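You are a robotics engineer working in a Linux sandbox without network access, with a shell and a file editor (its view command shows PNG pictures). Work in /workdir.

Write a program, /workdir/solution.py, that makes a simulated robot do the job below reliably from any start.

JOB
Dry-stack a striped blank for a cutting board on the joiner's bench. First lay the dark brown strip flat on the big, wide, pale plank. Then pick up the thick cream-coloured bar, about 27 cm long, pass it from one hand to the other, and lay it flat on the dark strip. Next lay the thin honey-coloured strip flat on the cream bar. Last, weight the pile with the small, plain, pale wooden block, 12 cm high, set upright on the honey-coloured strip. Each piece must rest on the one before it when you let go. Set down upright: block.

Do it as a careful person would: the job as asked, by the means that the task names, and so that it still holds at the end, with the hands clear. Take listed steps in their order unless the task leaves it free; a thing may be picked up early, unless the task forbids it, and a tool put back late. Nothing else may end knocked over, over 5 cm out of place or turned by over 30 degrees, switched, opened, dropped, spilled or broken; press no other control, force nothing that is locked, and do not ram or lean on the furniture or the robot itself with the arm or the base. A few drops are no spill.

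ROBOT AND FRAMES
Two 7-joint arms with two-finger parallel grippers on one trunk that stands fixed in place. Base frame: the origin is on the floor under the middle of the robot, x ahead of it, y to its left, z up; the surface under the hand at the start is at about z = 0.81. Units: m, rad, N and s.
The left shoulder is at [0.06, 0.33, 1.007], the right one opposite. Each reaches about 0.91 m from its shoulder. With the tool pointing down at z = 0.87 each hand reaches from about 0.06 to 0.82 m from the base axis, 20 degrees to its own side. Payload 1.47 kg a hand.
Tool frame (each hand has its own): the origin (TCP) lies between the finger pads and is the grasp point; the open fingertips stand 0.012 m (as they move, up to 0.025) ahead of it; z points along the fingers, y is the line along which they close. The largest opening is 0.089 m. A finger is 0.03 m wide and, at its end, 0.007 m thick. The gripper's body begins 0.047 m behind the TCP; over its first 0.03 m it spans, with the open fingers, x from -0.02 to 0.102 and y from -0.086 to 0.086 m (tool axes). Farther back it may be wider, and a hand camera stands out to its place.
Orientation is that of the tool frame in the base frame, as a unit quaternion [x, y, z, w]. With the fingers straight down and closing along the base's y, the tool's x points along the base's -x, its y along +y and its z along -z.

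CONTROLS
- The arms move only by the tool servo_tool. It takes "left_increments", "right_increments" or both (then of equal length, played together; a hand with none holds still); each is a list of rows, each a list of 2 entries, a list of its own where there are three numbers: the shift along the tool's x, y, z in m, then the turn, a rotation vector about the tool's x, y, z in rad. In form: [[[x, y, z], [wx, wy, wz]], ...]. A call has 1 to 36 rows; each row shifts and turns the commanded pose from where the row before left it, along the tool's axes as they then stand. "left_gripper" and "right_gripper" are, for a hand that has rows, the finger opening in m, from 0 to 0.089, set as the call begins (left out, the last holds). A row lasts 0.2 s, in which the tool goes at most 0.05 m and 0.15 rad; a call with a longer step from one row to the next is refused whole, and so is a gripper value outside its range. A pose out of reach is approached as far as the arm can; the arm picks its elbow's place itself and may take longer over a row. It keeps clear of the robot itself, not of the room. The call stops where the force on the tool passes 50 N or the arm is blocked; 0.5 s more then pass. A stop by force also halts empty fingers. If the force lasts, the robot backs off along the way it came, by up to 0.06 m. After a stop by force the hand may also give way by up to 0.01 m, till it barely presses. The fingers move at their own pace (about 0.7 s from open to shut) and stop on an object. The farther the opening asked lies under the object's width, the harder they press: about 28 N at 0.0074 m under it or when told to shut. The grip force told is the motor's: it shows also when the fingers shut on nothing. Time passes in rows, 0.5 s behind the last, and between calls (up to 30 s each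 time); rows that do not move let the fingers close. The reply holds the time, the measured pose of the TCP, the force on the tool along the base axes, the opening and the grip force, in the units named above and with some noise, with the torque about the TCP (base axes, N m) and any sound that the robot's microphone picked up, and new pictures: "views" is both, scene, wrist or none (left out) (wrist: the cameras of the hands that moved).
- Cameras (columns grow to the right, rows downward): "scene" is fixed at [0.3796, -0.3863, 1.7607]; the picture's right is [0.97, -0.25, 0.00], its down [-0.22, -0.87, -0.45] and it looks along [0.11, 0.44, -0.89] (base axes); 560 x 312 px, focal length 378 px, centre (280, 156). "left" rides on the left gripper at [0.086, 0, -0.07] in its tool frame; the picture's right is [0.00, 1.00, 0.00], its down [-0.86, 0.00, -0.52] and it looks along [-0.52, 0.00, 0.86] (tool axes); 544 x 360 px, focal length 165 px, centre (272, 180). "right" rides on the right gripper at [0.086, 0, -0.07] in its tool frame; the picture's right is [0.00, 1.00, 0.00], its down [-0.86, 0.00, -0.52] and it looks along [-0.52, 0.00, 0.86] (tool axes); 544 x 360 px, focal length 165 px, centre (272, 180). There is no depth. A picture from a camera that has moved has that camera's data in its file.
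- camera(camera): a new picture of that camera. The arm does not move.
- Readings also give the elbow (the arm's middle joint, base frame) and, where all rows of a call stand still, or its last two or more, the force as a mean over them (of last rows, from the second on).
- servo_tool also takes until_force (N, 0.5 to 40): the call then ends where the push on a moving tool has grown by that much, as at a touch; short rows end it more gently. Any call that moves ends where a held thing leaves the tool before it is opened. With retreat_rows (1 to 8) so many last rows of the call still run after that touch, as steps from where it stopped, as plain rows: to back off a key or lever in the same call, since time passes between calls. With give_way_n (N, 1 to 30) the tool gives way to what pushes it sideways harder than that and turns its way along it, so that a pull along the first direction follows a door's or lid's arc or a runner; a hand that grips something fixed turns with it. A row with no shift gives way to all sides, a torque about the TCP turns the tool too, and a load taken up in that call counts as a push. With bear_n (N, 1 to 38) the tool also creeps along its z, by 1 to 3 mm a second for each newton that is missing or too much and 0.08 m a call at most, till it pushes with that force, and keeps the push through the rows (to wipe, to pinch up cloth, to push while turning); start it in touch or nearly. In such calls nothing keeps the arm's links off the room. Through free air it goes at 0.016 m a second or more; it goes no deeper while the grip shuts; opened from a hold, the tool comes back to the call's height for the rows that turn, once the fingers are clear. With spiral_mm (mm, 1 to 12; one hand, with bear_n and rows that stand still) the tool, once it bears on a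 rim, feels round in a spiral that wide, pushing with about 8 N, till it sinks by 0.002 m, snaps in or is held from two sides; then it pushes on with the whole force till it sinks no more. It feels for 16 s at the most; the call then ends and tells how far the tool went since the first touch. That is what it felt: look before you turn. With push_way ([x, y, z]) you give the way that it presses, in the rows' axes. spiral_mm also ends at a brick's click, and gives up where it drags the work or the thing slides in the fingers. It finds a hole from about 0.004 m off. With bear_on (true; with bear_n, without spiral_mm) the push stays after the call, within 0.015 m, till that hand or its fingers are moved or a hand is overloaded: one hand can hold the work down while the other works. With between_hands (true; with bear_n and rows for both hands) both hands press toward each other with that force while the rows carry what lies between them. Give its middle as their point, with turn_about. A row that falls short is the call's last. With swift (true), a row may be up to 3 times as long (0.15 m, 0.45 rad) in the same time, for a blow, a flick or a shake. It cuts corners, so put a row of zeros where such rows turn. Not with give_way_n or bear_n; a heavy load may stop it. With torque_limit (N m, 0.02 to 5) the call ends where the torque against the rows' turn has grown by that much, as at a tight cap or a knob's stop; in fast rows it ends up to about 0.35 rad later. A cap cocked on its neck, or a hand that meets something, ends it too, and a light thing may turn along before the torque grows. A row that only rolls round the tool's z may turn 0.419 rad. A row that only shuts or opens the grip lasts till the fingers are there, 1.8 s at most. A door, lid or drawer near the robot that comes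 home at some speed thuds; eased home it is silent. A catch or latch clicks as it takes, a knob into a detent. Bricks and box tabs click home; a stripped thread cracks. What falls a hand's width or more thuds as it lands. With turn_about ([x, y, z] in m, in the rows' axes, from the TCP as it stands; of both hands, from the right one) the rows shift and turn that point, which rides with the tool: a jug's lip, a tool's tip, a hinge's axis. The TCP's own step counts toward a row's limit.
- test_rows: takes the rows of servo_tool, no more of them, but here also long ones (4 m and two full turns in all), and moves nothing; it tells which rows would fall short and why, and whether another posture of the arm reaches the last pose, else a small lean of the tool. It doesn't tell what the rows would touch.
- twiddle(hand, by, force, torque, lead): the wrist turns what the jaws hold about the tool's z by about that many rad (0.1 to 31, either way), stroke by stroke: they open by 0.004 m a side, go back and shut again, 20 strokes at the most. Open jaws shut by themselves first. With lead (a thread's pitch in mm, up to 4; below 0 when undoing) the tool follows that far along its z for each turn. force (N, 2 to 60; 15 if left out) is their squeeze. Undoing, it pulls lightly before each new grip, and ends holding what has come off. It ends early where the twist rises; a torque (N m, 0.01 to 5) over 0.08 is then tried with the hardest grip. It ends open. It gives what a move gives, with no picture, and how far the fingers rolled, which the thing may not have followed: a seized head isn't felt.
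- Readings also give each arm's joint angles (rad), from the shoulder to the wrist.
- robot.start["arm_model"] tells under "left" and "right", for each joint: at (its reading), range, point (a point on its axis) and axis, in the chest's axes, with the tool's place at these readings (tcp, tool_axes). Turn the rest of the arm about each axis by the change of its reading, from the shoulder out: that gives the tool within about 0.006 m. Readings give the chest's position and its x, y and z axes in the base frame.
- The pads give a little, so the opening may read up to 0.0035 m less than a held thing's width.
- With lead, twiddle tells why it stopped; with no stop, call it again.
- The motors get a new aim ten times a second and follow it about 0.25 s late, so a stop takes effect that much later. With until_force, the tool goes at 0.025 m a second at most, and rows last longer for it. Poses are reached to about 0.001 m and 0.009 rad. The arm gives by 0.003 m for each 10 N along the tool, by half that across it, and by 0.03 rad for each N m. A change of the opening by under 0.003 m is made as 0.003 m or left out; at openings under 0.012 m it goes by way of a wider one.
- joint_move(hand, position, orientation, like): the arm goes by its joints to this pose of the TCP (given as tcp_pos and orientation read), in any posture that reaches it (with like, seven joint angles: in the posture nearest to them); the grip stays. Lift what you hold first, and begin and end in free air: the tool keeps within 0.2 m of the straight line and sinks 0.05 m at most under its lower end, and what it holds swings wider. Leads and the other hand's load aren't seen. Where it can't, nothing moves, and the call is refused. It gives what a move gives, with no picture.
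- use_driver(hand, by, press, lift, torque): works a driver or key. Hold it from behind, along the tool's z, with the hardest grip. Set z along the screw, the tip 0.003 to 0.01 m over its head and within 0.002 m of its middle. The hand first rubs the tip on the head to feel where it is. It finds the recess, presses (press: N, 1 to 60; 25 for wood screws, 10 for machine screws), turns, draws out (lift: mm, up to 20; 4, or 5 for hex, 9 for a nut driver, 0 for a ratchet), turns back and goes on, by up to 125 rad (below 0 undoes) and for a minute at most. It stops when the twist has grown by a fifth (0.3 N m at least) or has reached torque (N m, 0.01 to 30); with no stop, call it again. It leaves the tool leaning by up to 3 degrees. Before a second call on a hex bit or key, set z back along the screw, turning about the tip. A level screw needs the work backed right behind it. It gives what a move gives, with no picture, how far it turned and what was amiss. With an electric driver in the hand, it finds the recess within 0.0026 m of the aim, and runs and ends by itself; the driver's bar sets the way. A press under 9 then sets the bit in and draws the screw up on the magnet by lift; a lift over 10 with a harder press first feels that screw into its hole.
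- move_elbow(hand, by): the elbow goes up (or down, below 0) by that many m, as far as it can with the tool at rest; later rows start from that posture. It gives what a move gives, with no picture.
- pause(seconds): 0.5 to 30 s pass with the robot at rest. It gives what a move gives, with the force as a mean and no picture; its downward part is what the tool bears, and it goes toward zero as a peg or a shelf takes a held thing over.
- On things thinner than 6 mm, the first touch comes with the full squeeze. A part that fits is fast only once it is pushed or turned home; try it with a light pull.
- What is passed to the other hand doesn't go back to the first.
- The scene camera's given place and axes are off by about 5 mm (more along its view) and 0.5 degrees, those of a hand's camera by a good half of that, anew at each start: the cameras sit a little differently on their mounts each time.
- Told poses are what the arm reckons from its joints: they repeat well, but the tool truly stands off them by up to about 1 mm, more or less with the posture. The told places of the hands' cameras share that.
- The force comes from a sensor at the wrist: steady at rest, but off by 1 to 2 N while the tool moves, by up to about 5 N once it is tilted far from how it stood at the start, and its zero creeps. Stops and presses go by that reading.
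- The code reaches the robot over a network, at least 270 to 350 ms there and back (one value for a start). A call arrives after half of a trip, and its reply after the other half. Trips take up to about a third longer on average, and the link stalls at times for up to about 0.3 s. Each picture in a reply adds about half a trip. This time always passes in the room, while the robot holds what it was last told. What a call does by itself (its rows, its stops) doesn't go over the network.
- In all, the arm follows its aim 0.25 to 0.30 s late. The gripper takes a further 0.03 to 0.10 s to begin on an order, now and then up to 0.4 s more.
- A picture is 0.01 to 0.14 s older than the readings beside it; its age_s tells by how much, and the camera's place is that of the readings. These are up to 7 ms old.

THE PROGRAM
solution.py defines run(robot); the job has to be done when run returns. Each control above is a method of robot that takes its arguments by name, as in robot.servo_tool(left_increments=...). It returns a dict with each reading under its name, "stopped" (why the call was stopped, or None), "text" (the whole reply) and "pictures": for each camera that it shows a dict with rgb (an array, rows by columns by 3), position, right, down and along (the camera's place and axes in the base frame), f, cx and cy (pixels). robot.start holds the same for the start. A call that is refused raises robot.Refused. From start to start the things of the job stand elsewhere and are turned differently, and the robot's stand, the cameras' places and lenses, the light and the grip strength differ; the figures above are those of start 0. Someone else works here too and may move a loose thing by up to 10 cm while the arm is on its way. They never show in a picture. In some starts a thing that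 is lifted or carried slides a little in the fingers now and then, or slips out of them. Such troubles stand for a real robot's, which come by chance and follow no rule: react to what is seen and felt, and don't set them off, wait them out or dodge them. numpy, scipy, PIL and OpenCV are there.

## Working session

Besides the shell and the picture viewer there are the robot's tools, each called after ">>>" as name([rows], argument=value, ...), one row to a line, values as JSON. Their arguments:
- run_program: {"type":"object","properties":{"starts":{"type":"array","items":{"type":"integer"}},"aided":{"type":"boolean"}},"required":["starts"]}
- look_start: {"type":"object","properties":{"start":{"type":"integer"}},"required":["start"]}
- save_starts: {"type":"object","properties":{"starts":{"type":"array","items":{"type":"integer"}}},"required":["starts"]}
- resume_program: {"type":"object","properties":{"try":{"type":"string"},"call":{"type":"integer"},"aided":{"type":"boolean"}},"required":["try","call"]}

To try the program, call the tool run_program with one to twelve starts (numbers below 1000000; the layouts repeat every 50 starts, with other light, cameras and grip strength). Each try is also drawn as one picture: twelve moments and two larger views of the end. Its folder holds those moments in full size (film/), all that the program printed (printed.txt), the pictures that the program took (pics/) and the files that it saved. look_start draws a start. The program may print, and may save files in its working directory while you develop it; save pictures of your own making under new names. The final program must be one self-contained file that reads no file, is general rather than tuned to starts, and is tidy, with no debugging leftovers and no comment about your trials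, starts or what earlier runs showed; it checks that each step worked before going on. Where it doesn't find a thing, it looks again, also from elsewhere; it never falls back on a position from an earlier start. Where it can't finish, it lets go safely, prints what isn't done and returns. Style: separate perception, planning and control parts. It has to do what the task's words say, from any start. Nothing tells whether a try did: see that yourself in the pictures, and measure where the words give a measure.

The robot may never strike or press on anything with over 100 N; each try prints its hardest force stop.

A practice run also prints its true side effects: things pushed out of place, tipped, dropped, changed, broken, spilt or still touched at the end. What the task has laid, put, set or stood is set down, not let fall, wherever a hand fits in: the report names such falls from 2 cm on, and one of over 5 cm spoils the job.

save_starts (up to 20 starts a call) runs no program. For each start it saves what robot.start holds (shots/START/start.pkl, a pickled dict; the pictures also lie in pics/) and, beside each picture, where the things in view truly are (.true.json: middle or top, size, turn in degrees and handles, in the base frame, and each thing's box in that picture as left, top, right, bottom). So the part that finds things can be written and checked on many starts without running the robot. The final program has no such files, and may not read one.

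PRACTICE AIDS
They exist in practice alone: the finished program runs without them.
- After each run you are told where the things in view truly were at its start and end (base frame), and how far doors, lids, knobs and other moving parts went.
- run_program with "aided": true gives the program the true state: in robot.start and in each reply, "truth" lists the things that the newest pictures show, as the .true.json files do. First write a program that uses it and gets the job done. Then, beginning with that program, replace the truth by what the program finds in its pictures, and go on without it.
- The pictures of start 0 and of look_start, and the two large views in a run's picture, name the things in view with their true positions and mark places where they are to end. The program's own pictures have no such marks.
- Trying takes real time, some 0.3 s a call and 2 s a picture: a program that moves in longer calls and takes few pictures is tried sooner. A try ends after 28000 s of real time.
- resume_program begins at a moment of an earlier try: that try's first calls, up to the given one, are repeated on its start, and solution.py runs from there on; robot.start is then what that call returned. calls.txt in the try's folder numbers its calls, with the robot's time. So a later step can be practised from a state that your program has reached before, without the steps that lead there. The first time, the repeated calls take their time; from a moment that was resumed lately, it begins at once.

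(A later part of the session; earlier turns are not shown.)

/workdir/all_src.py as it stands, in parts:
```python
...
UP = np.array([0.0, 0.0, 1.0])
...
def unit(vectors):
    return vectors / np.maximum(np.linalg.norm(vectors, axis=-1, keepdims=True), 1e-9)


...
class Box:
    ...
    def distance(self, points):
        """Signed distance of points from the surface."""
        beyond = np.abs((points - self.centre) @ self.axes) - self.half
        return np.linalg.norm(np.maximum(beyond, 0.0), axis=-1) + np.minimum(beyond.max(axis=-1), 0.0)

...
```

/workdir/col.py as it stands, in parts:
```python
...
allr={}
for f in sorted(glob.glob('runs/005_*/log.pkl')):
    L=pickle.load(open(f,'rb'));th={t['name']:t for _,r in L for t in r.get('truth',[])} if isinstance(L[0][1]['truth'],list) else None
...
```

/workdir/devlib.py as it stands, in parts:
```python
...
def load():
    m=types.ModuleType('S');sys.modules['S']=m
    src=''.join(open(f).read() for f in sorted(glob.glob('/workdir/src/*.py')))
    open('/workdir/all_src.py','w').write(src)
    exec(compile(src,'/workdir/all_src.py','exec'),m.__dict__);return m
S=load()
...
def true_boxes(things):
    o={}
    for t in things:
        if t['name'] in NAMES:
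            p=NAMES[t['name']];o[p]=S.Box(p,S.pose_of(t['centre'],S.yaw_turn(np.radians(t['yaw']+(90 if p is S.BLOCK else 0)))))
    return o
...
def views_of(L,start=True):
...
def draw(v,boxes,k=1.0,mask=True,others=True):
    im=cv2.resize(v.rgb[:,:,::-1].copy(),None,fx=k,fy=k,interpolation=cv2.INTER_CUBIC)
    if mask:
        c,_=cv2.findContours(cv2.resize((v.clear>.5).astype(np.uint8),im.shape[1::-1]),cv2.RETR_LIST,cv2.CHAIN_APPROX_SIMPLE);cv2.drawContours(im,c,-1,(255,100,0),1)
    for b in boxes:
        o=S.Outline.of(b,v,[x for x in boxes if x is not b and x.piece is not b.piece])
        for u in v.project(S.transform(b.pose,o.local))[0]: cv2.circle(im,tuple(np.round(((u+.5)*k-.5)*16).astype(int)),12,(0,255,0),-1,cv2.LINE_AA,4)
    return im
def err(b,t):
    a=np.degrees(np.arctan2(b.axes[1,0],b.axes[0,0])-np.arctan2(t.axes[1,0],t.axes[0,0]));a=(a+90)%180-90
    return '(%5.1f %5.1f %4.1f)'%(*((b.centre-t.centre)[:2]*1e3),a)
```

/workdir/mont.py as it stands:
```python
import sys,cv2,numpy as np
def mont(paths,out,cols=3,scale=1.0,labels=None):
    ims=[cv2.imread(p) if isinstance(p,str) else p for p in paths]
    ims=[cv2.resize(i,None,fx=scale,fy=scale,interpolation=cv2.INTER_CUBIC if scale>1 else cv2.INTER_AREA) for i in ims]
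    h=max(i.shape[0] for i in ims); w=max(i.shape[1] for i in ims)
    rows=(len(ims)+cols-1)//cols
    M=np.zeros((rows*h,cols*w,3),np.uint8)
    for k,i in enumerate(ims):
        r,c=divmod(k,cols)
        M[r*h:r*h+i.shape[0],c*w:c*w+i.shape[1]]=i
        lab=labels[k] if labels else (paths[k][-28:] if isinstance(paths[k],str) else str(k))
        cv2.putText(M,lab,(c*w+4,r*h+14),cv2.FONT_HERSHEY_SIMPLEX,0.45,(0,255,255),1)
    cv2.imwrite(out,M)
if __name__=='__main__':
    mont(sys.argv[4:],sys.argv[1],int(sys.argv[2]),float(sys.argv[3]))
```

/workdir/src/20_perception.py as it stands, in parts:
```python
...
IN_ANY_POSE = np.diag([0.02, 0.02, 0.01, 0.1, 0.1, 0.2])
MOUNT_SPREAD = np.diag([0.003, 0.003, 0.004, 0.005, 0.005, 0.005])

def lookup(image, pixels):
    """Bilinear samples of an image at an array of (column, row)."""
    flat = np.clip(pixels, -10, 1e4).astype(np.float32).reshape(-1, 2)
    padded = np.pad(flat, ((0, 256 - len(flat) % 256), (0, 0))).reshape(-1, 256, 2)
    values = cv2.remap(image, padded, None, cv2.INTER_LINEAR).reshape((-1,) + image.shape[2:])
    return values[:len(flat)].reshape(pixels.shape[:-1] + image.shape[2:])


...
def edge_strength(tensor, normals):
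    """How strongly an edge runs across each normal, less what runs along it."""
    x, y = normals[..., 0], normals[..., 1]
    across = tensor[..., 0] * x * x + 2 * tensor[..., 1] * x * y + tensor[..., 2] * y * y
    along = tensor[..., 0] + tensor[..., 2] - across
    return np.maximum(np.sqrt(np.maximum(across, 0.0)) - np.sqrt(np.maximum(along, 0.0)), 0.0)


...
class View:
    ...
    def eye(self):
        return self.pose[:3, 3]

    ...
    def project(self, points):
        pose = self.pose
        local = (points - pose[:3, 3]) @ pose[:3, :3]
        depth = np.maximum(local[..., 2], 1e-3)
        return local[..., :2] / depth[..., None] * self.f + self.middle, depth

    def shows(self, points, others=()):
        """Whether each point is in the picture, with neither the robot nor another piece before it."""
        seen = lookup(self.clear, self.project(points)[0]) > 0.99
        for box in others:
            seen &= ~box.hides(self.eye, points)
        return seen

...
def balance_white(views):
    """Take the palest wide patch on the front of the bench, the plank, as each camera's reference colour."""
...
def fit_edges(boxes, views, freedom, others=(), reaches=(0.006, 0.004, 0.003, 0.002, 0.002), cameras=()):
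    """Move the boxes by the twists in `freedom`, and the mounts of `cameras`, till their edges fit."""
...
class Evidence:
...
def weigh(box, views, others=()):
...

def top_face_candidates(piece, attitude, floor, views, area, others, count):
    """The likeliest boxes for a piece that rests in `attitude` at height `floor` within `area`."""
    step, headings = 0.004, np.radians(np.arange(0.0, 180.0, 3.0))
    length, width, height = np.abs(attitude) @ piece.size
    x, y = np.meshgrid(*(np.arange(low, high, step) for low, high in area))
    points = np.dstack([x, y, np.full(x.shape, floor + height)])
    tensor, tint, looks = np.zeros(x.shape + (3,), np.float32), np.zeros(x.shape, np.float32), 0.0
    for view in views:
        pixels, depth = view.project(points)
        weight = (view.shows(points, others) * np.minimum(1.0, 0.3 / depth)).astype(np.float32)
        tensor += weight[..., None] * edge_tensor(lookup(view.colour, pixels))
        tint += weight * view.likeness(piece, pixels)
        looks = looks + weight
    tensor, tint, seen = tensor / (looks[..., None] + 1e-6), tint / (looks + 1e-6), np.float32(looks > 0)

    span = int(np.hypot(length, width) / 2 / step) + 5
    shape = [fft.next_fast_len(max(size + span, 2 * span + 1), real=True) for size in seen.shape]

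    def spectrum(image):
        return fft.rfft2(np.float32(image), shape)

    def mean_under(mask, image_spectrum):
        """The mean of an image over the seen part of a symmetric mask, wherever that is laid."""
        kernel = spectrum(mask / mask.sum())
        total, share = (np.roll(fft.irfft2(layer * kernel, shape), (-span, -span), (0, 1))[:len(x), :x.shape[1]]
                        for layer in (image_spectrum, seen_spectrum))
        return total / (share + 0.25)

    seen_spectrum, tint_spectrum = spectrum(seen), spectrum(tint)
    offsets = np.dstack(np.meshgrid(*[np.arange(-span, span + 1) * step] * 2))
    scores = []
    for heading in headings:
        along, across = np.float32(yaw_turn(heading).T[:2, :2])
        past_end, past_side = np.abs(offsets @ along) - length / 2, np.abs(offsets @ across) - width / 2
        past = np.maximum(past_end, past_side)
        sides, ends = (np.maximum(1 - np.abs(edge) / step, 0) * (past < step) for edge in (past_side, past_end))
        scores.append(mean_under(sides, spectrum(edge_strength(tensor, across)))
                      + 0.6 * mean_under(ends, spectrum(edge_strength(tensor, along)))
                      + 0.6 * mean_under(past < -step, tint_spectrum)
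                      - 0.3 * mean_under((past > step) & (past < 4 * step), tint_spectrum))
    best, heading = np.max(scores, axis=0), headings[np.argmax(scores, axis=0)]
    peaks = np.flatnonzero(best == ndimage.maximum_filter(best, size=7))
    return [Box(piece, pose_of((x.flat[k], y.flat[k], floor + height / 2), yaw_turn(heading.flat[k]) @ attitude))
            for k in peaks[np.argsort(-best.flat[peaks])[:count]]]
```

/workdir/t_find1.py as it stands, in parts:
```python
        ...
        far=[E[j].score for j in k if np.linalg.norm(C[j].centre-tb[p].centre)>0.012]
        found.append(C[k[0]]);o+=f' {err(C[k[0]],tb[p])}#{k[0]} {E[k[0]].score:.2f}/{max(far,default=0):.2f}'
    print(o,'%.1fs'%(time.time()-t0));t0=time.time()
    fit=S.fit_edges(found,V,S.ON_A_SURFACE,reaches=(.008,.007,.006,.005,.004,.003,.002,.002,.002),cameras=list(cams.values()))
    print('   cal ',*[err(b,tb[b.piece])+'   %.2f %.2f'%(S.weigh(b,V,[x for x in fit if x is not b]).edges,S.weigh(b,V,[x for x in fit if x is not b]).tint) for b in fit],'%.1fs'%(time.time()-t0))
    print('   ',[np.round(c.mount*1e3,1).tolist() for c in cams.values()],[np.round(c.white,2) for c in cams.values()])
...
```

```bash
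cd /workdir; python3 - <<'E'
s=open('src/20_perception.py').read()
s=s.replace('''MOUNT_SPREAD = np.diag([0.003, 0.003, 0.004, 0.005, 0.005, 0.005])''','''MOUNT_SPREAD = np.diag([0.003, 0.003, 0.005, 0.006, 0.006, 0.006])''')
s=s.replace('''    tensor, tint, seen = tensor / (looks[..., None] + 1e-6), tint / (looks + 1e-6), np.float32(looks > 0)
''','''    tensor, tint, seen = tensor / (looks[..., None] + 0.5), tint / (looks + 1e-6), np.float32(looks > 0)
    foot = np.dstack([x, y, np.full(x.shape, floor + 0.006)])
    for box in others:
        taken = box.distance(foot) < 0
        tint[taken], seen[taken] = -2.0, 1.0
''')
s=s.replace('''    seen_spectrum, tint_spectrum = spectrum(seen), spectrum(tint)
''','''    seen_spectrum, tint_spectrum = spectrum(seen), spectrum(tint)
    posts = spectrum(vertical_edges(foot, height, views, others)) if height > 0.05 else None
''')
s=s.replace('''        scores.append(mean_under(sides, spectrum(edge_strength(tensor, across)))
                      + 0.6 * mean_under(ends, spectrum(edge_strength(tensor, along)))
                      + 0.6 * mean_under(past < -step, tint_spectrum)
                      - 0.3 * mean_under((past > step) & (past < 4 * step), tint_spectrum))
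''','''        score = (mean_under(sides, spectrum(edge_strength(tensor, across)))
                 + 0.6 * mean_under(ends, spectrum(edge_strength(tensor, along)))
                 + 0.6 * mean_under(past < -step, tint_spectrum))
        if posts is None:
            score -= 0.3 * mean_under((past > step) & (past < 4 * step), np.abs(1) * halo)
        else:
            score += 1.5 * mean_under(sides * ends, posts)
        scores.append(score)
'''.replace('np.abs(1) * halo','halo'))
s=s.replace("seen_spectrum, tint_spectrum = spectrum(seen), spectrum(tint)","seen_spectrum, tint_spectrum, halo = spectrum(seen), spectrum(tint), spectrum(np.maximum(tint, 0.0))")
s=s.replace('''def top_face_candidates(''','''def vertical_edges(feet, height, views, others):
    """For each foot point, how strongly the pictures show an upright edge of this height on it."""
    total, looks = 0.0, 3.0
    for view in views:
        way = unit(view.project(feet + height * UP)[0] - view.project(feet)[0])
        for share in (0.2, 0.45, 0.7, 0.9):
            points = feet + share * height * UP
            seen = view.shows(points)
            total = total + seen * edge_strength(lookup(view.edges, view.project(points)[0]), way[..., ::-1] * (1, -1))
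            looks = looks + seen
    return total / looks


def top_face_candidates(''').replace("vertical_edges(foot, height, views, others)","vertical_edges(foot, height, views)").replace("def vertical_edges(feet, height, views, others)","def vertical_edges(feet, height, views)")
open('src/20_perception.py','w').write(s)
E
cat > t_find.py <<'E'
from devlib import *
import time
from mont import mont
T=[]
for f in sorted(glob.glob('runs/005_*/log.pkl')):
    L=pickle.load(open(f,'rb'));tb=true_boxes([t for _,r in L for t in r['truth']])
    t0=time.time();V,cams=views_of(L,False);S.balance_white(V)
    found=[];o=f[9:16]
    for p in S.PILE:
        C=S.top_face_candidates(p,np.eye(3),S.BENCH_Z,V,S.BENCH_AREA,found,4)
        C=[S.fit_edges([c],V,S.ON_A_SURFACE,found,reaches=(.006,.004,.003))[0] for c in C]
        E=[S.weigh(c,V,found) for c in C];k=np.argsort([-e.score for e in E])
        far=[E[j].score for j in k if np.linalg.norm(C[j].centre-tb[p].centre)>0.012]
        found.append(C[k[0]]);o+=f' {err(C[k[0]],tb[p])}#{k[0]} {E[k[0]].score:.2f}/{max(far,default=0):.2f}'
        if p is S.PLANK: found=S.fit_edges(found,V,S.ON_A_SURFACE,reaches=(.012,.01,.008,.007,.006,.005,.004,.003,.002,.002),cameras=list(cams.values()));m0=[c.mount.copy() for c in cams.values()]
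    print(o,'%.1fs'%(time.time()-t0));t0=time.time()
    fit=S.fit_edges(found,V,S.ON_A_SURFACE,reaches=(.006,.005,.004,.003,.002,.002,.002),cameras=list(cams.values()))
    print('   cal ',*[err(b,tb[b.piece])+'   %.2f %.2f'%(S.weigh(b,V,[x for x in fit if x is not b]).edges,S.weigh(b,V,[x for x in fit if x is not b]).tint) for b in fit],'dm %.1f'%max(np.abs(c.mount-m)[:3].max()*1e3 for c,m in zip(cams.values(),m0)))
    pickle.dump(([b.pose for b in fit],[c.mount for c in cams.values()]),open(f.replace('log.pkl','fit.pkl'),'wb'))
    if 'start30' in f or 'start0' in f: T+=[draw(V[i],fit,1.4) for i in (5,11)]
mont(T,'v/a.png',2,1)
E
timeout 500 python3 -u t_find.py
```

```text
start0/ ( -0.8   1.0 -0.0)#0 0.41/0.30 ( -0.2  -0.4 -0.1)#0 0.51/0.37 ( -0.7  -0.3  0.3)#0 0.53/0.37 ( -0.9  -0.0 -0.0)#0 0.48/0.17 ( -0.6   0.3  1.6)#1 0.46/0.03 12.3s
   cal  ( -0.7  -0.6 -0.1)   0.64 0.91 ( -0.7  -0.7 -0.1)   0.53 0.70 ( -1.1  -0.7  0.3)   0.57 0.84 ( -1.4  -0.4 -0.0)   0.50 0.92 ( -0.8   0.2  1.4)   0.47 0.94 dm 1.4
start10 (  4.0   1.6  0.6)#0 0.42/0.34 (  1.5  -0.2  0.2)#0 0.42/0.32 (  2.2  -2.4  0.3)#0 0.45/0.19 (  1.3   0.6 -0.1)#0 0.46/0.27 ( -2.1   2.0 -1.0)#1 0.31/0.03 10.0s
   cal  (  0.8  -0.6  0.1)   0.60 0.93 (  2.0  -0.7 -0.0)   0.50 0.60 (  1.9  -1.4 -0.2)   0.53 0.93 (  1.4  -0.3 -0.3)   0.52 0.92 (  0.5   0.9 -1.2)   0.43 0.95 dm 3.7
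start15 (  1.4  -1.4  0.3)#0 0.49/0.37 (  0.8  -0.4 -0.1)#0 0.46/0.35 (  0.2  -0.3 -0.0)#0 0.53/0.36 ( -1.7  -0.4  0.3)#0 0.42/0.14 ( -0.7  -0.1  0.5)#3 0.35/0.06 9.8s
   cal  ( -0.5  -1.1  0.0)   0.64 0.89 ( -0.6  -0.4 -0.1)   0.49 0.69 ( -0.6  -0.5  0.1)   0.58 0.94 ( -1.6  -0.2  0.3)   0.45 0.92 ( -1.1  -0.5  0.4)   0.39 0.90 dm 1.9
start2/ (  3.7  -0.4 -1.0)#0 0.45/0.35 (  1.4   1.3 -0.2)#0 0.45/0.37 (  1.6   1.4 -0.3)#0 0.50/0.34 (  0.4   0.7  0.2)#0 0.43/0.21 (  1.7   0.9 -0.1)#0 0.40/0.03 9.8s
   cal  (  1.3   0.8 -0.5)   0.63 0.93 ( -0.4   0.5 -0.2)   0.51 0.66 ( -0.4   0.3 -0.2)   0.53 0.91 ( -0.2  -0.0 -0.0)   0.47 0.88 (  1.2   0.2 -0.5)   0.49 0.94 dm 2.6
start21 (  0.5  -1.0  0.3)#0 0.45/0.40 (  1.0  -0.2  0.1)#0 0.55/0.41 (  0.9   0.3  0.1)#0 0.55/0.41 (  0.2   0.4  0.3)#0 0.52/0.40 ( -0.4   0.4  1.4)#0 0.47/0.02 9.9s
   cal  (  0.6  -0.4  0.1)   0.62 0.92 (  0.9   0.0  0.1)   0.56 0.72 (  0.8   0.4  0.1)   0.55 0.87 (  0.2   0.4  0.3)   0.52 0.93 ( -0.3   0.4  1.5)   0.47 0.96 dm 0.9
start25 (  1.6   0.2  0.2)#0 0.41/0.33 ( -0.3   1.4  0.3)#0 0.42/0.32 ( -1.5   1.2  0.4)#0 0.41/0.27 ( -0.6   0.7 -0.3)#0 0.40/0.17 ( -2.7   0.4  0.4)#2 0.37/0.04 11.0s
   cal  (  0.8   0.0  0.2)   0.58 0.94 (  0.3  -0.2  0.1)   0.50 0.63 (  0.2  -0.2  0.1)   0.54 0.90 ( -0.1   0.0  0.1)   0.43 0.92 (  0.9  -0.0  0.3)   0.44 0.95 dm 3.5
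start27 (  4.5  -1.7  0.9)#0 0.37/0.28 (  6.4   1.0 -0.1)#0 0.29/0.20 (  2.6  -0.7 -0.2)#0 0.38/0.18 ( -2.9   0.6 -0.3)#0 0.33/0.22 (417.5 525.0 -24.8)#1 0.03/0.03 11.1s
   cal  (  0.6  -1.0  0.1)   0.57 0.91 (  6.3  -0.5  0.0)   0.42 0.55 ( -0.3  -1.1  0.0)   0.52 0.88 ( -0.1  -0.1 -0.2)   0.48 0.80 (420.4 528.1 -27.8)   0.20 0.00 dm 2.3
start28 (  3.5   0.3  0.6)#0 0.38/0.34 ( -0.4   0.8  0.2)#0 0.42/0.31 (  0.2   0.1  0.4)#0 0.50/0.27 (  0.1   0.3  0.1)#0 0.52/0.31 ( -0.8  -0.1  0.9)#0 0.44/0.04 10.1s
   cal  ( -0.1  -0.5  0.1)   0.57 0.94 ( -0.0   0.0  0.0)   0.53 0.64 (  0.3   0.2  0.1)   0.56 0.94 (  0.0  -0.4  0.1)   0.55 0.92 ( -0.2  -0.5  0.8)   0.45 0.96 dm 1.9
start30 (  0.4   0.1  0.5)#0 0.47/0.36 (  2.0   2.4  0.2)#0 0.44/0.35 (  1.8   2.4  0.2)#0 0.50/0.34 (  0.2   2.6  0.4)#0 0.44/0.23 (  0.5   1.7 -0.0)#0 0.44/0.29 10.7s
   cal  (  0.5   0.7  0.2)   0.63 0.92 (  1.5   1.8  0.2)   0.50 0.71 (  1.7   1.9  0.1)   0.52 0.94 (  0.6   2.2  0.4)   0.45 0.86 (  0.9   2.0  0.1)   0.47 0.74 dm 1.4
start38 (  0.0   2.2  0.1)#0 0.44/0.38 (  0.4  -0.1 -0.1)#0 0.50/0.36 (  0.1   0.1 -0.3)#0 0.52/0.40 (  0.1  -0.9 -0.1)#0 0.47/0.14 (  0.1  -0.9 -0.3)#0 0.50/0.02 10.1s
   cal  (  1.4  -0.4 -0.0)   0.61 0.91 (  0.4   0.3 -0.3)   0.52 0.69 ( -0.1   0.0 -0.3)   0.54 0.86 (  0.1  -0.8 -0.2)   0.47 0.91 (  0.6  -1.2 -0.9)   0.51 0.94 dm 1.4
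start5/ (  1.7   2.6 -0.1)#0 0.50/0.40 (  0.7   4.4  0.2)#0 0.36/0.26 ( -0.9   2.5  1.3)#0 0.32/0.17 ( -2.2   4.1 -0.1)#0 0.38/0.14 (-76.4 578.9 37.3)#1 0.05/0.05 10.2s
   cal  (  2.0   1.1 -0.4)   0.59 0.89 (  0.6   1.2 -0.3)   0.49 0.74 ( -0.9   1.4 -0.3)   0.52 0.77 ( -1.1   0.6 -0.2)   0.45 0.92 (-78.5 577.3 44.9)   0.31 0.00 dm 4.8
start7/ (  1.0  -1.7  0.6)#0 0.36/0.28 ( -1.2   2.7  0.1)#0 0.38/0.28 ( -0.4   0.6 -0.0)#0 0.47/0.33 ( -1.4  -0.1  0.0)#0 0.39/0.20 ( -0.3   0.6  0.8)#0 0.46/0.05 9.7s
   cal  ( -1.0  -1.1  0.1)   0.60 0.92 ( -0.8  -0.6  0.2)   0.53 0.64 (  0.2  -0.4  0.1)   0.55 0.87 ( -1.1  -0.1  0.3)   0.46 0.77 ( -0.8  -0.0  0.5)   0.52 0.87 dm 2.8
```

```bash
cd /workdir && ls -la . src && cat src/00_head.py src/10_geometry.py
```

```text
.:
total 3712
drwxr-xr-x  9 agent agent    4096 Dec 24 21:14 .
drwxr-xr-x 22 root  root     4096 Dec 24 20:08 ..
drwx------  3 agent agent    4096 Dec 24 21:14 .config
-rw-r--r--  1 agent agent   25931 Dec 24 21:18 all_src.py
-rw-r--r--  1 agent agent 3667462 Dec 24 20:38 carve.pkl
-rw-r--r--  1 agent agent    2131 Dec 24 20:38 carve.py
-rw-r--r--  1 agent agent    1853 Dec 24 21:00 col.py
-rw-r--r--  1 agent agent    2138 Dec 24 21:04 devlib.py
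-rw-r--r--  1 agent agent    4132 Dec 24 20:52 explib.py
-rw-r--r--  1 agent agent     826 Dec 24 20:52 fake0.py
-rw-r--r--  1 agent agent    1343 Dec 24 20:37 kin0.py
-rw-r--r--  1 agent agent     816 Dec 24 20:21 mont.py
-rw-r--r--  1 agent agent     984 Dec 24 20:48 ov.py
drwxr-xr-x  2 agent agent    4096 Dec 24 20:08 pics
-rw-r--r--  1 agent agent    1482 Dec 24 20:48 rack.py
drwxr-xr-x 16 agent agent    4096 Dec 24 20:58 runs
drwxr-xr-x 42 agent agent    4096 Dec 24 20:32 shots
-rw-r--r--  1 agent agent    5292 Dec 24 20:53 solution.py
drwxr-xr-x  2 agent agent    4096 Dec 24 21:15 src
drwxr-xr-x  3 agent agent    4096 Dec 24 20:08 start0
-rw-r--r--  1 agent agent    1581 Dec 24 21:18 t_find.py
-rw-r--r--  1 agent agent    1465 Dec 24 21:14 t_find1.py
-rw-r--r--  1 agent agent     691 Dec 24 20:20 tab.py
-rw-r--r--  1 agent agent     881 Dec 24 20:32 tab2.py
drwxr-xr-x  2 agent agent    4096 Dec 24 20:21 v

src:
total 40
drwxr-xr-x 2 agent agent  4096 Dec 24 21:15 .
drwxr-xr-x 9 agent agent  4096 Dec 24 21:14 ..
-rw-r--r-- 1 agent agent  1821 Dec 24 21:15 00_head.py
-rw-r--r-- 1 agent agent  9188 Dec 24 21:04 10_geometry.py
-rw-r--r-- 1 agent agent 14922 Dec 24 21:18 20_perception.py
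"""Dry-stack a cutting-board blank: dark strip, cream bar, honey strip, block.

The file has five parts:
  geometry    poses, boxes and the shape of the arms
  perception  finds the pieces and the clutter in the pictures of the hand cameras
  planning    chooses grasps and paths by simulating the arms
  control     drives the robot
  job         the steps in their order, each checked before the next
"""
from dataclasses import dataclass, replace
from itertools import product

import cv2
import numpy as np
from scipy import fft, ndimage
from scipy.spatial.transform import Rotation

HANDS = ("left", "right")
SIDE = {"left": 1.0, "right": -1.0}
OTHER = {"left": "right", "right": "left"}
UP = np.array([0.0, 0.0, 1.0])
WIDE_OPEN = 0.089

BENCH_Z = 0.81
BENCH_AREA = ((0.14, 1.00), (-0.62, 0.80))      # x and y range that is searched and mapped
RACK_X, RACK_Z = 0.585, 1.16                    # all beyond and above this is left to the timber rack


@dataclass(frozen=True)
class Piece:
    """A wooden cuboid. `tint` is its colour against the plank: log brightness, red/green, green/blue."""
    name: str
    size: tuple
    tint: tuple
    tint_spread: tuple


PLANK = Piece("plank", (0.66, 0.20, 0.020), (0.0, 0.0, 0.0), (0.35, 0.04, 0.04))
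WALNUT = Piece("dark strip", (0.28, 0.05, 0.014), (-0.85, 0.185, 0.035), (0.30, 0.045, 0.05))
BAR = Piece("cream bar", (0.27, 0.06, 0.022), (0.0, 0.0, 0.0), (0.40, 0.04, 0.04))
OAK = Piece("honey strip", (0.24, 0.05, 0.014), (-0.35, 0.13, 0.19), (0.50, 0.045, 0.055))
BLOCK = Piece("block", (0.07, 0.04, 0.120), (-0.20, 0.075, 0.02), (0.90, 0.05, 0.05))
PILE = (PLANK, WALNUT, BAR, OAK, BLOCK)         # from the bottom up; the last size of each ends vertical


class Trouble(Exception):
    """A step went wrong in a way that a fresh look and another try may mend."""


# ======================================================================================
# Geometry. Poses are 4 x 4 matrices; most functions also take stacks of them.
# ======================================================================================

def pose_of(position=(0.0, 0.0, 0.0), rotation=np.eye(3)):
    position, rotation = np.asarray(position, float), np.asarray(rotation, float)
    pose = np.zeros(np.broadcast_shapes(position.shape[:-1], rotation.shape[:-2]) + (4, 4))
    pose[..., :3, :3], pose[..., :3, 3], pose[..., 3, 3] = rotation, position, 1.0
    return pose


def transposed(matrix):
    return np.swapaxes(matrix, -1, -2)


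def inverse(pose):
    rotation = transposed(pose[..., :3, :3])
    return pose_of(-(rotation @ pose[..., :3, 3:])[..., 0], rotation)


def transform(pose, points):
    return points @ transposed(pose[..., :3, :3]) + pose[..., None, :3, 3]


def turn(vector):
    """Rotation matrices of rotation vectors."""
    vector = np.asarray(vector, float)
    return Rotation.from_rotvec(vector.reshape(-1, 3)).as_matrix().reshape(vector.shape[:-1] + (3, 3))


def turn_vector(rotation):
    """Rotation vectors of rotation matrices."""
    return Rotation.from_matrix(rotation.reshape(-1, 3, 3)).as_rotvec().reshape(rotation.shape[:-1])


def yaw_turn(angle):
    return turn(np.multiply.outer(angle, UP))


def shifted(pose, shift):
    return pose_of(pose[..., :3, 3] + shift, pose[..., :3, :3])


def twisted(pose, twist):
    """The pose shifted and turned about its own origin, both in the base frame's axes."""
    return pose_of(pose[:3, 3] + twist[..., :3], turn(twist[..., 3:]) @ pose[:3, :3])


def unit(vectors):
    return vectors / np.maximum(np.linalg.norm(vectors, axis=-1, keepdims=True), 1e-9)


def tool_rotation(heading, lean, spin):
    """Fingers leaning from straight down towards `heading`; spin 0 has the camera under them (degrees)."""
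    heading, lean, spin = np.radians([heading, lean, spin])
    return yaw_turn(heading) @ turn([0.0, np.pi - lean, 0.0]) @ yaw_turn(-spin)


@dataclass(frozen=True, eq=False)
class Box:
    """A piece at a pose."""
    piece: Piece
    pose: np.ndarray

    @property
    def centre(self):
        return self.pose[:3, 3]

    @property
    def axes(self):
        return self.pose[:3, :3]

    @property
    def half(self):
        return np.array(self.piece.size) / 2

    @property
    def vertical(self):
        """Index of the axis that is nearest to the vertical."""
        return int(np.argmax(np.abs(self.axes[2])))

    @property
    def tilt(self):
        """Angle from the attitude that the piece has in the pile."""
        return np.arccos(min(1.0, abs(self.axes[2, 2])))

    @property
    def bottom(self):
        return self.centre[2] - np.abs(self.axes[2]) @ self.half

    @property
    def top(self):
        return self.centre[2] + np.abs(self.axes[2]) @ self.half

    def at(self, pose):
        return replace(self, pose=pose)

    def distance(self, points):
        """Signed distance of points from the surface."""
        beyond = np.abs((points - self.centre) @ self.axes) - self.half
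        return np.linalg.norm(np.maximum(beyond, 0.0), axis=-1) + np.minimum(beyond.max(axis=-1), 0.0)

    def hides(self, eye, points):
        """Whether the box lies between `eye` and each point."""
        origin, way = (eye - self.centre) @ self.axes, (points - eye) @ self.axes
        way = np.where(np.abs(way) < 1e-9, 1e-9, way)
        near, far = (-self.half - origin) / way, (self.half - origin) / way
        enters, leaves = np.minimum(near, far).max(axis=-1), np.maximum(near, far).min(axis=-1)
        return (enters < leaves) & (leaves > 0.0) & (enters < 0.99)

    def edge_points(self, spacing, margin=0.0):
        """Points on the twelve edges in the box's frame, and the index of the axis each edge follows."""
        points, follows = [], []
        for axis in range(3):
            reach = self.half[axis] - margin
            steps = np.linspace(-reach, reach, max(2, int(2 * reach / spacing) + 1))
            for signs in product((-1, 1), repeat=2):
                edge = np.tile(np.insert(signs, axis, 0) * self.half, (len(steps), 1))
                edge[:, axis] = steps
                points.append(edge)
                follows += [axis] * len(steps)
        return np.concatenate(points), np.array(follows)


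def finger_advance(opening):
    """How far the linkage has carried the fingers forward from where they stand when wide open."""
    sideways = 0.0355 - (WIDE_OPEN - np.asarray(opening)) / 2
    return np.sqrt(0.055 ** 2 - sideways ** 2) - 0.042


def fingertip_depth(opening):
    return 0.012 + finger_advance(opening)


def hand_spheres(opening):
    """The hand as rows of x, y, z, radius in the tool frame; the first FINGER_SPHERES are the blades."""
    gap, ahead = opening / 2, finger_advance(opening)
    blades = [(x, gap + radius, z + ahead, radius) for x in (-0.011, 0.0, 0.011)
              for z, radius in ((0.0085, 0.0036), (-0.004, 0.0045), (-0.018, 0.0055))]
    links = [(0.0, gap + 0.014, ahead - 0.036, 0.015), (0.0, gap + 0.027, ahead - 0.052, 0.016),
             (0.0, 0.045, -0.078, 0.026), (0.0, 0.018, -0.070, 0.023), (0.0, 0.025, -0.110, 0.036)]
    middle = [(0.086, 0.0, -0.072, 0.024), (0.055, 0.0, -0.110, 0.020), (0.0, 0.0, -0.145, 0.041),
              (-0.048, 0.0, -0.120, 0.027), (-0.048, 0.0, -0.160, 0.027), (0.0, 0.0, -0.195, 0.043),
              (0.0, 0.0, -0.257, 0.050)]
    mirror = np.array([1, -1, 1, 1])
    return np.concatenate([blades, blades * mirror, links, links * mirror, middle])


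FINGER_SPHERES = 18


class Arm:
    """Kinematics and bulk of one arm, for whole stacks of joint vectors."""

    # Link, then x, y, z from the shoulder with all joints of the left arm at zero, then radius.
    BULK = np.array([
        (2, 0.052, 0.000, 0.293, 0.060), (3, 0.052, -0.050, 0.293, 0.052), (3, -0.025, -0.020, 0.340, 0.057),
        (3, -0.025, 0.000, 0.410, 0.050), (3, -0.025, 0.000, 0.470, 0.048), (4, -0.025, 0.025, 0.510, 0.045),
        (4, -0.025, 0.055, 0.555, 0.038), (4, -0.025, 0.060, 0.595, 0.038), (4, -0.025, 0.050, 0.635, 0.044),
        (5, -0.025, -0.020, 0.635, 0.048), (5, -0.065, -0.010, 0.650, 0.050)])

    def __init__(self, hand, start):
        model = start["arm_model"][hand]
        chest = pose_of(start["chest position"], np.transpose(start["chest axes"]))
        self.points = transform(chest, np.array(model["point"], float))
        self.axes = unit(np.array(model["axis"], float) @ chest[:3, :3].T)
        self.tool = chest @ pose_of(model["tcp"], Rotation.from_matrix(np.transpose(model["tool_axes"])).as_matrix())
        self.at, self.limits = np.array(model["at"]), np.array(model["range"])
        self.shoulder = self.points[0]
        self.bulk_links = self.BULK[:, 0].astype(int)
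        at_zero = self.shoulder + self.BULK[:, 1:4] * (1.0, SIDE[hand], 1.0)
        self.bulk = transform(inverse(self.links(np.zeros(7))[self.bulk_links]), at_zero[:, None])
        self.column = [(*self.shoulder[:2], self.shoulder[2] + z, 0.075) for z in (-0.18, -0.09, 0.0)]

    def links(self, joints):
        """How each link has moved from where the model has it."""
        turns = turn((joints - self.at)[..., None] * self.axes)
        links = pose_of(self.points - (turns @ self.points[..., None])[..., 0], turns)
        for k in range(1, 7):
            links[..., k, :, :] = links[..., k - 1, :, :] @ links[..., k, :, :]
        return links

    def tool_pose(self, joints):
        return self.links(joints)[..., 6, :, :] @ self.tool

    def spheres(self, joints):
        """Rows of x, y, z, radius from the elbow to the wrist."""
        centres = transform(self.links(joints)[..., self.bulk_links, :, :], self.bulk)[..., 0, :]
        return np.concatenate([centres, np.broadcast_to(self.BULK[:, 4:], centres.shape[:-1] + (1,))], axis=-1)

    def follow(self, joints, targets):
        """Joints after a small step to the target poses with least joint motion, and the miss in metres."""
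        for _ in range(3):
            links = self.links(joints)
            tool = links[:, 6] @ self.tool
            spin = targets[:, :3, :3] @ transposed(tool[:, :3, :3])
            error = np.concatenate([targets[:, :3, 3] - tool[:, :3, 3],
                                    (spin - transposed(spin))[:, (2, 0, 1), (1, 2, 0)] / 2], axis=1)
            axes = (links[..., :3, :3] @ self.axes[..., None])[..., 0]
            levers = tool[:, None, :3, 3] - transform(links, self.points[:, None])[:, :, 0]
            columns = np.concatenate([np.cross(axes, levers), axes], axis=2)
            step = columns @ np.linalg.solve(transposed(columns) @ columns + 2e-5 * np.eye(6), error[..., None])
            joints = joints + np.clip(step[..., 0], -0.5, 0.5)
        return joints, np.linalg.norm(error * (1, 1, 1, 0.2, 0.2, 0.2), axis=1)


def placed_spheres(pose, spheres):
    """Rows of x, y, z, radius carried from a pose's frame into the base frame."""
    centres = transform(pose, spheres[..., :3])
    return np.concatenate([centres, np.broadcast_to(spheres[..., 3:], centres.shape[:-1] + (1,))], axis=-1)
```

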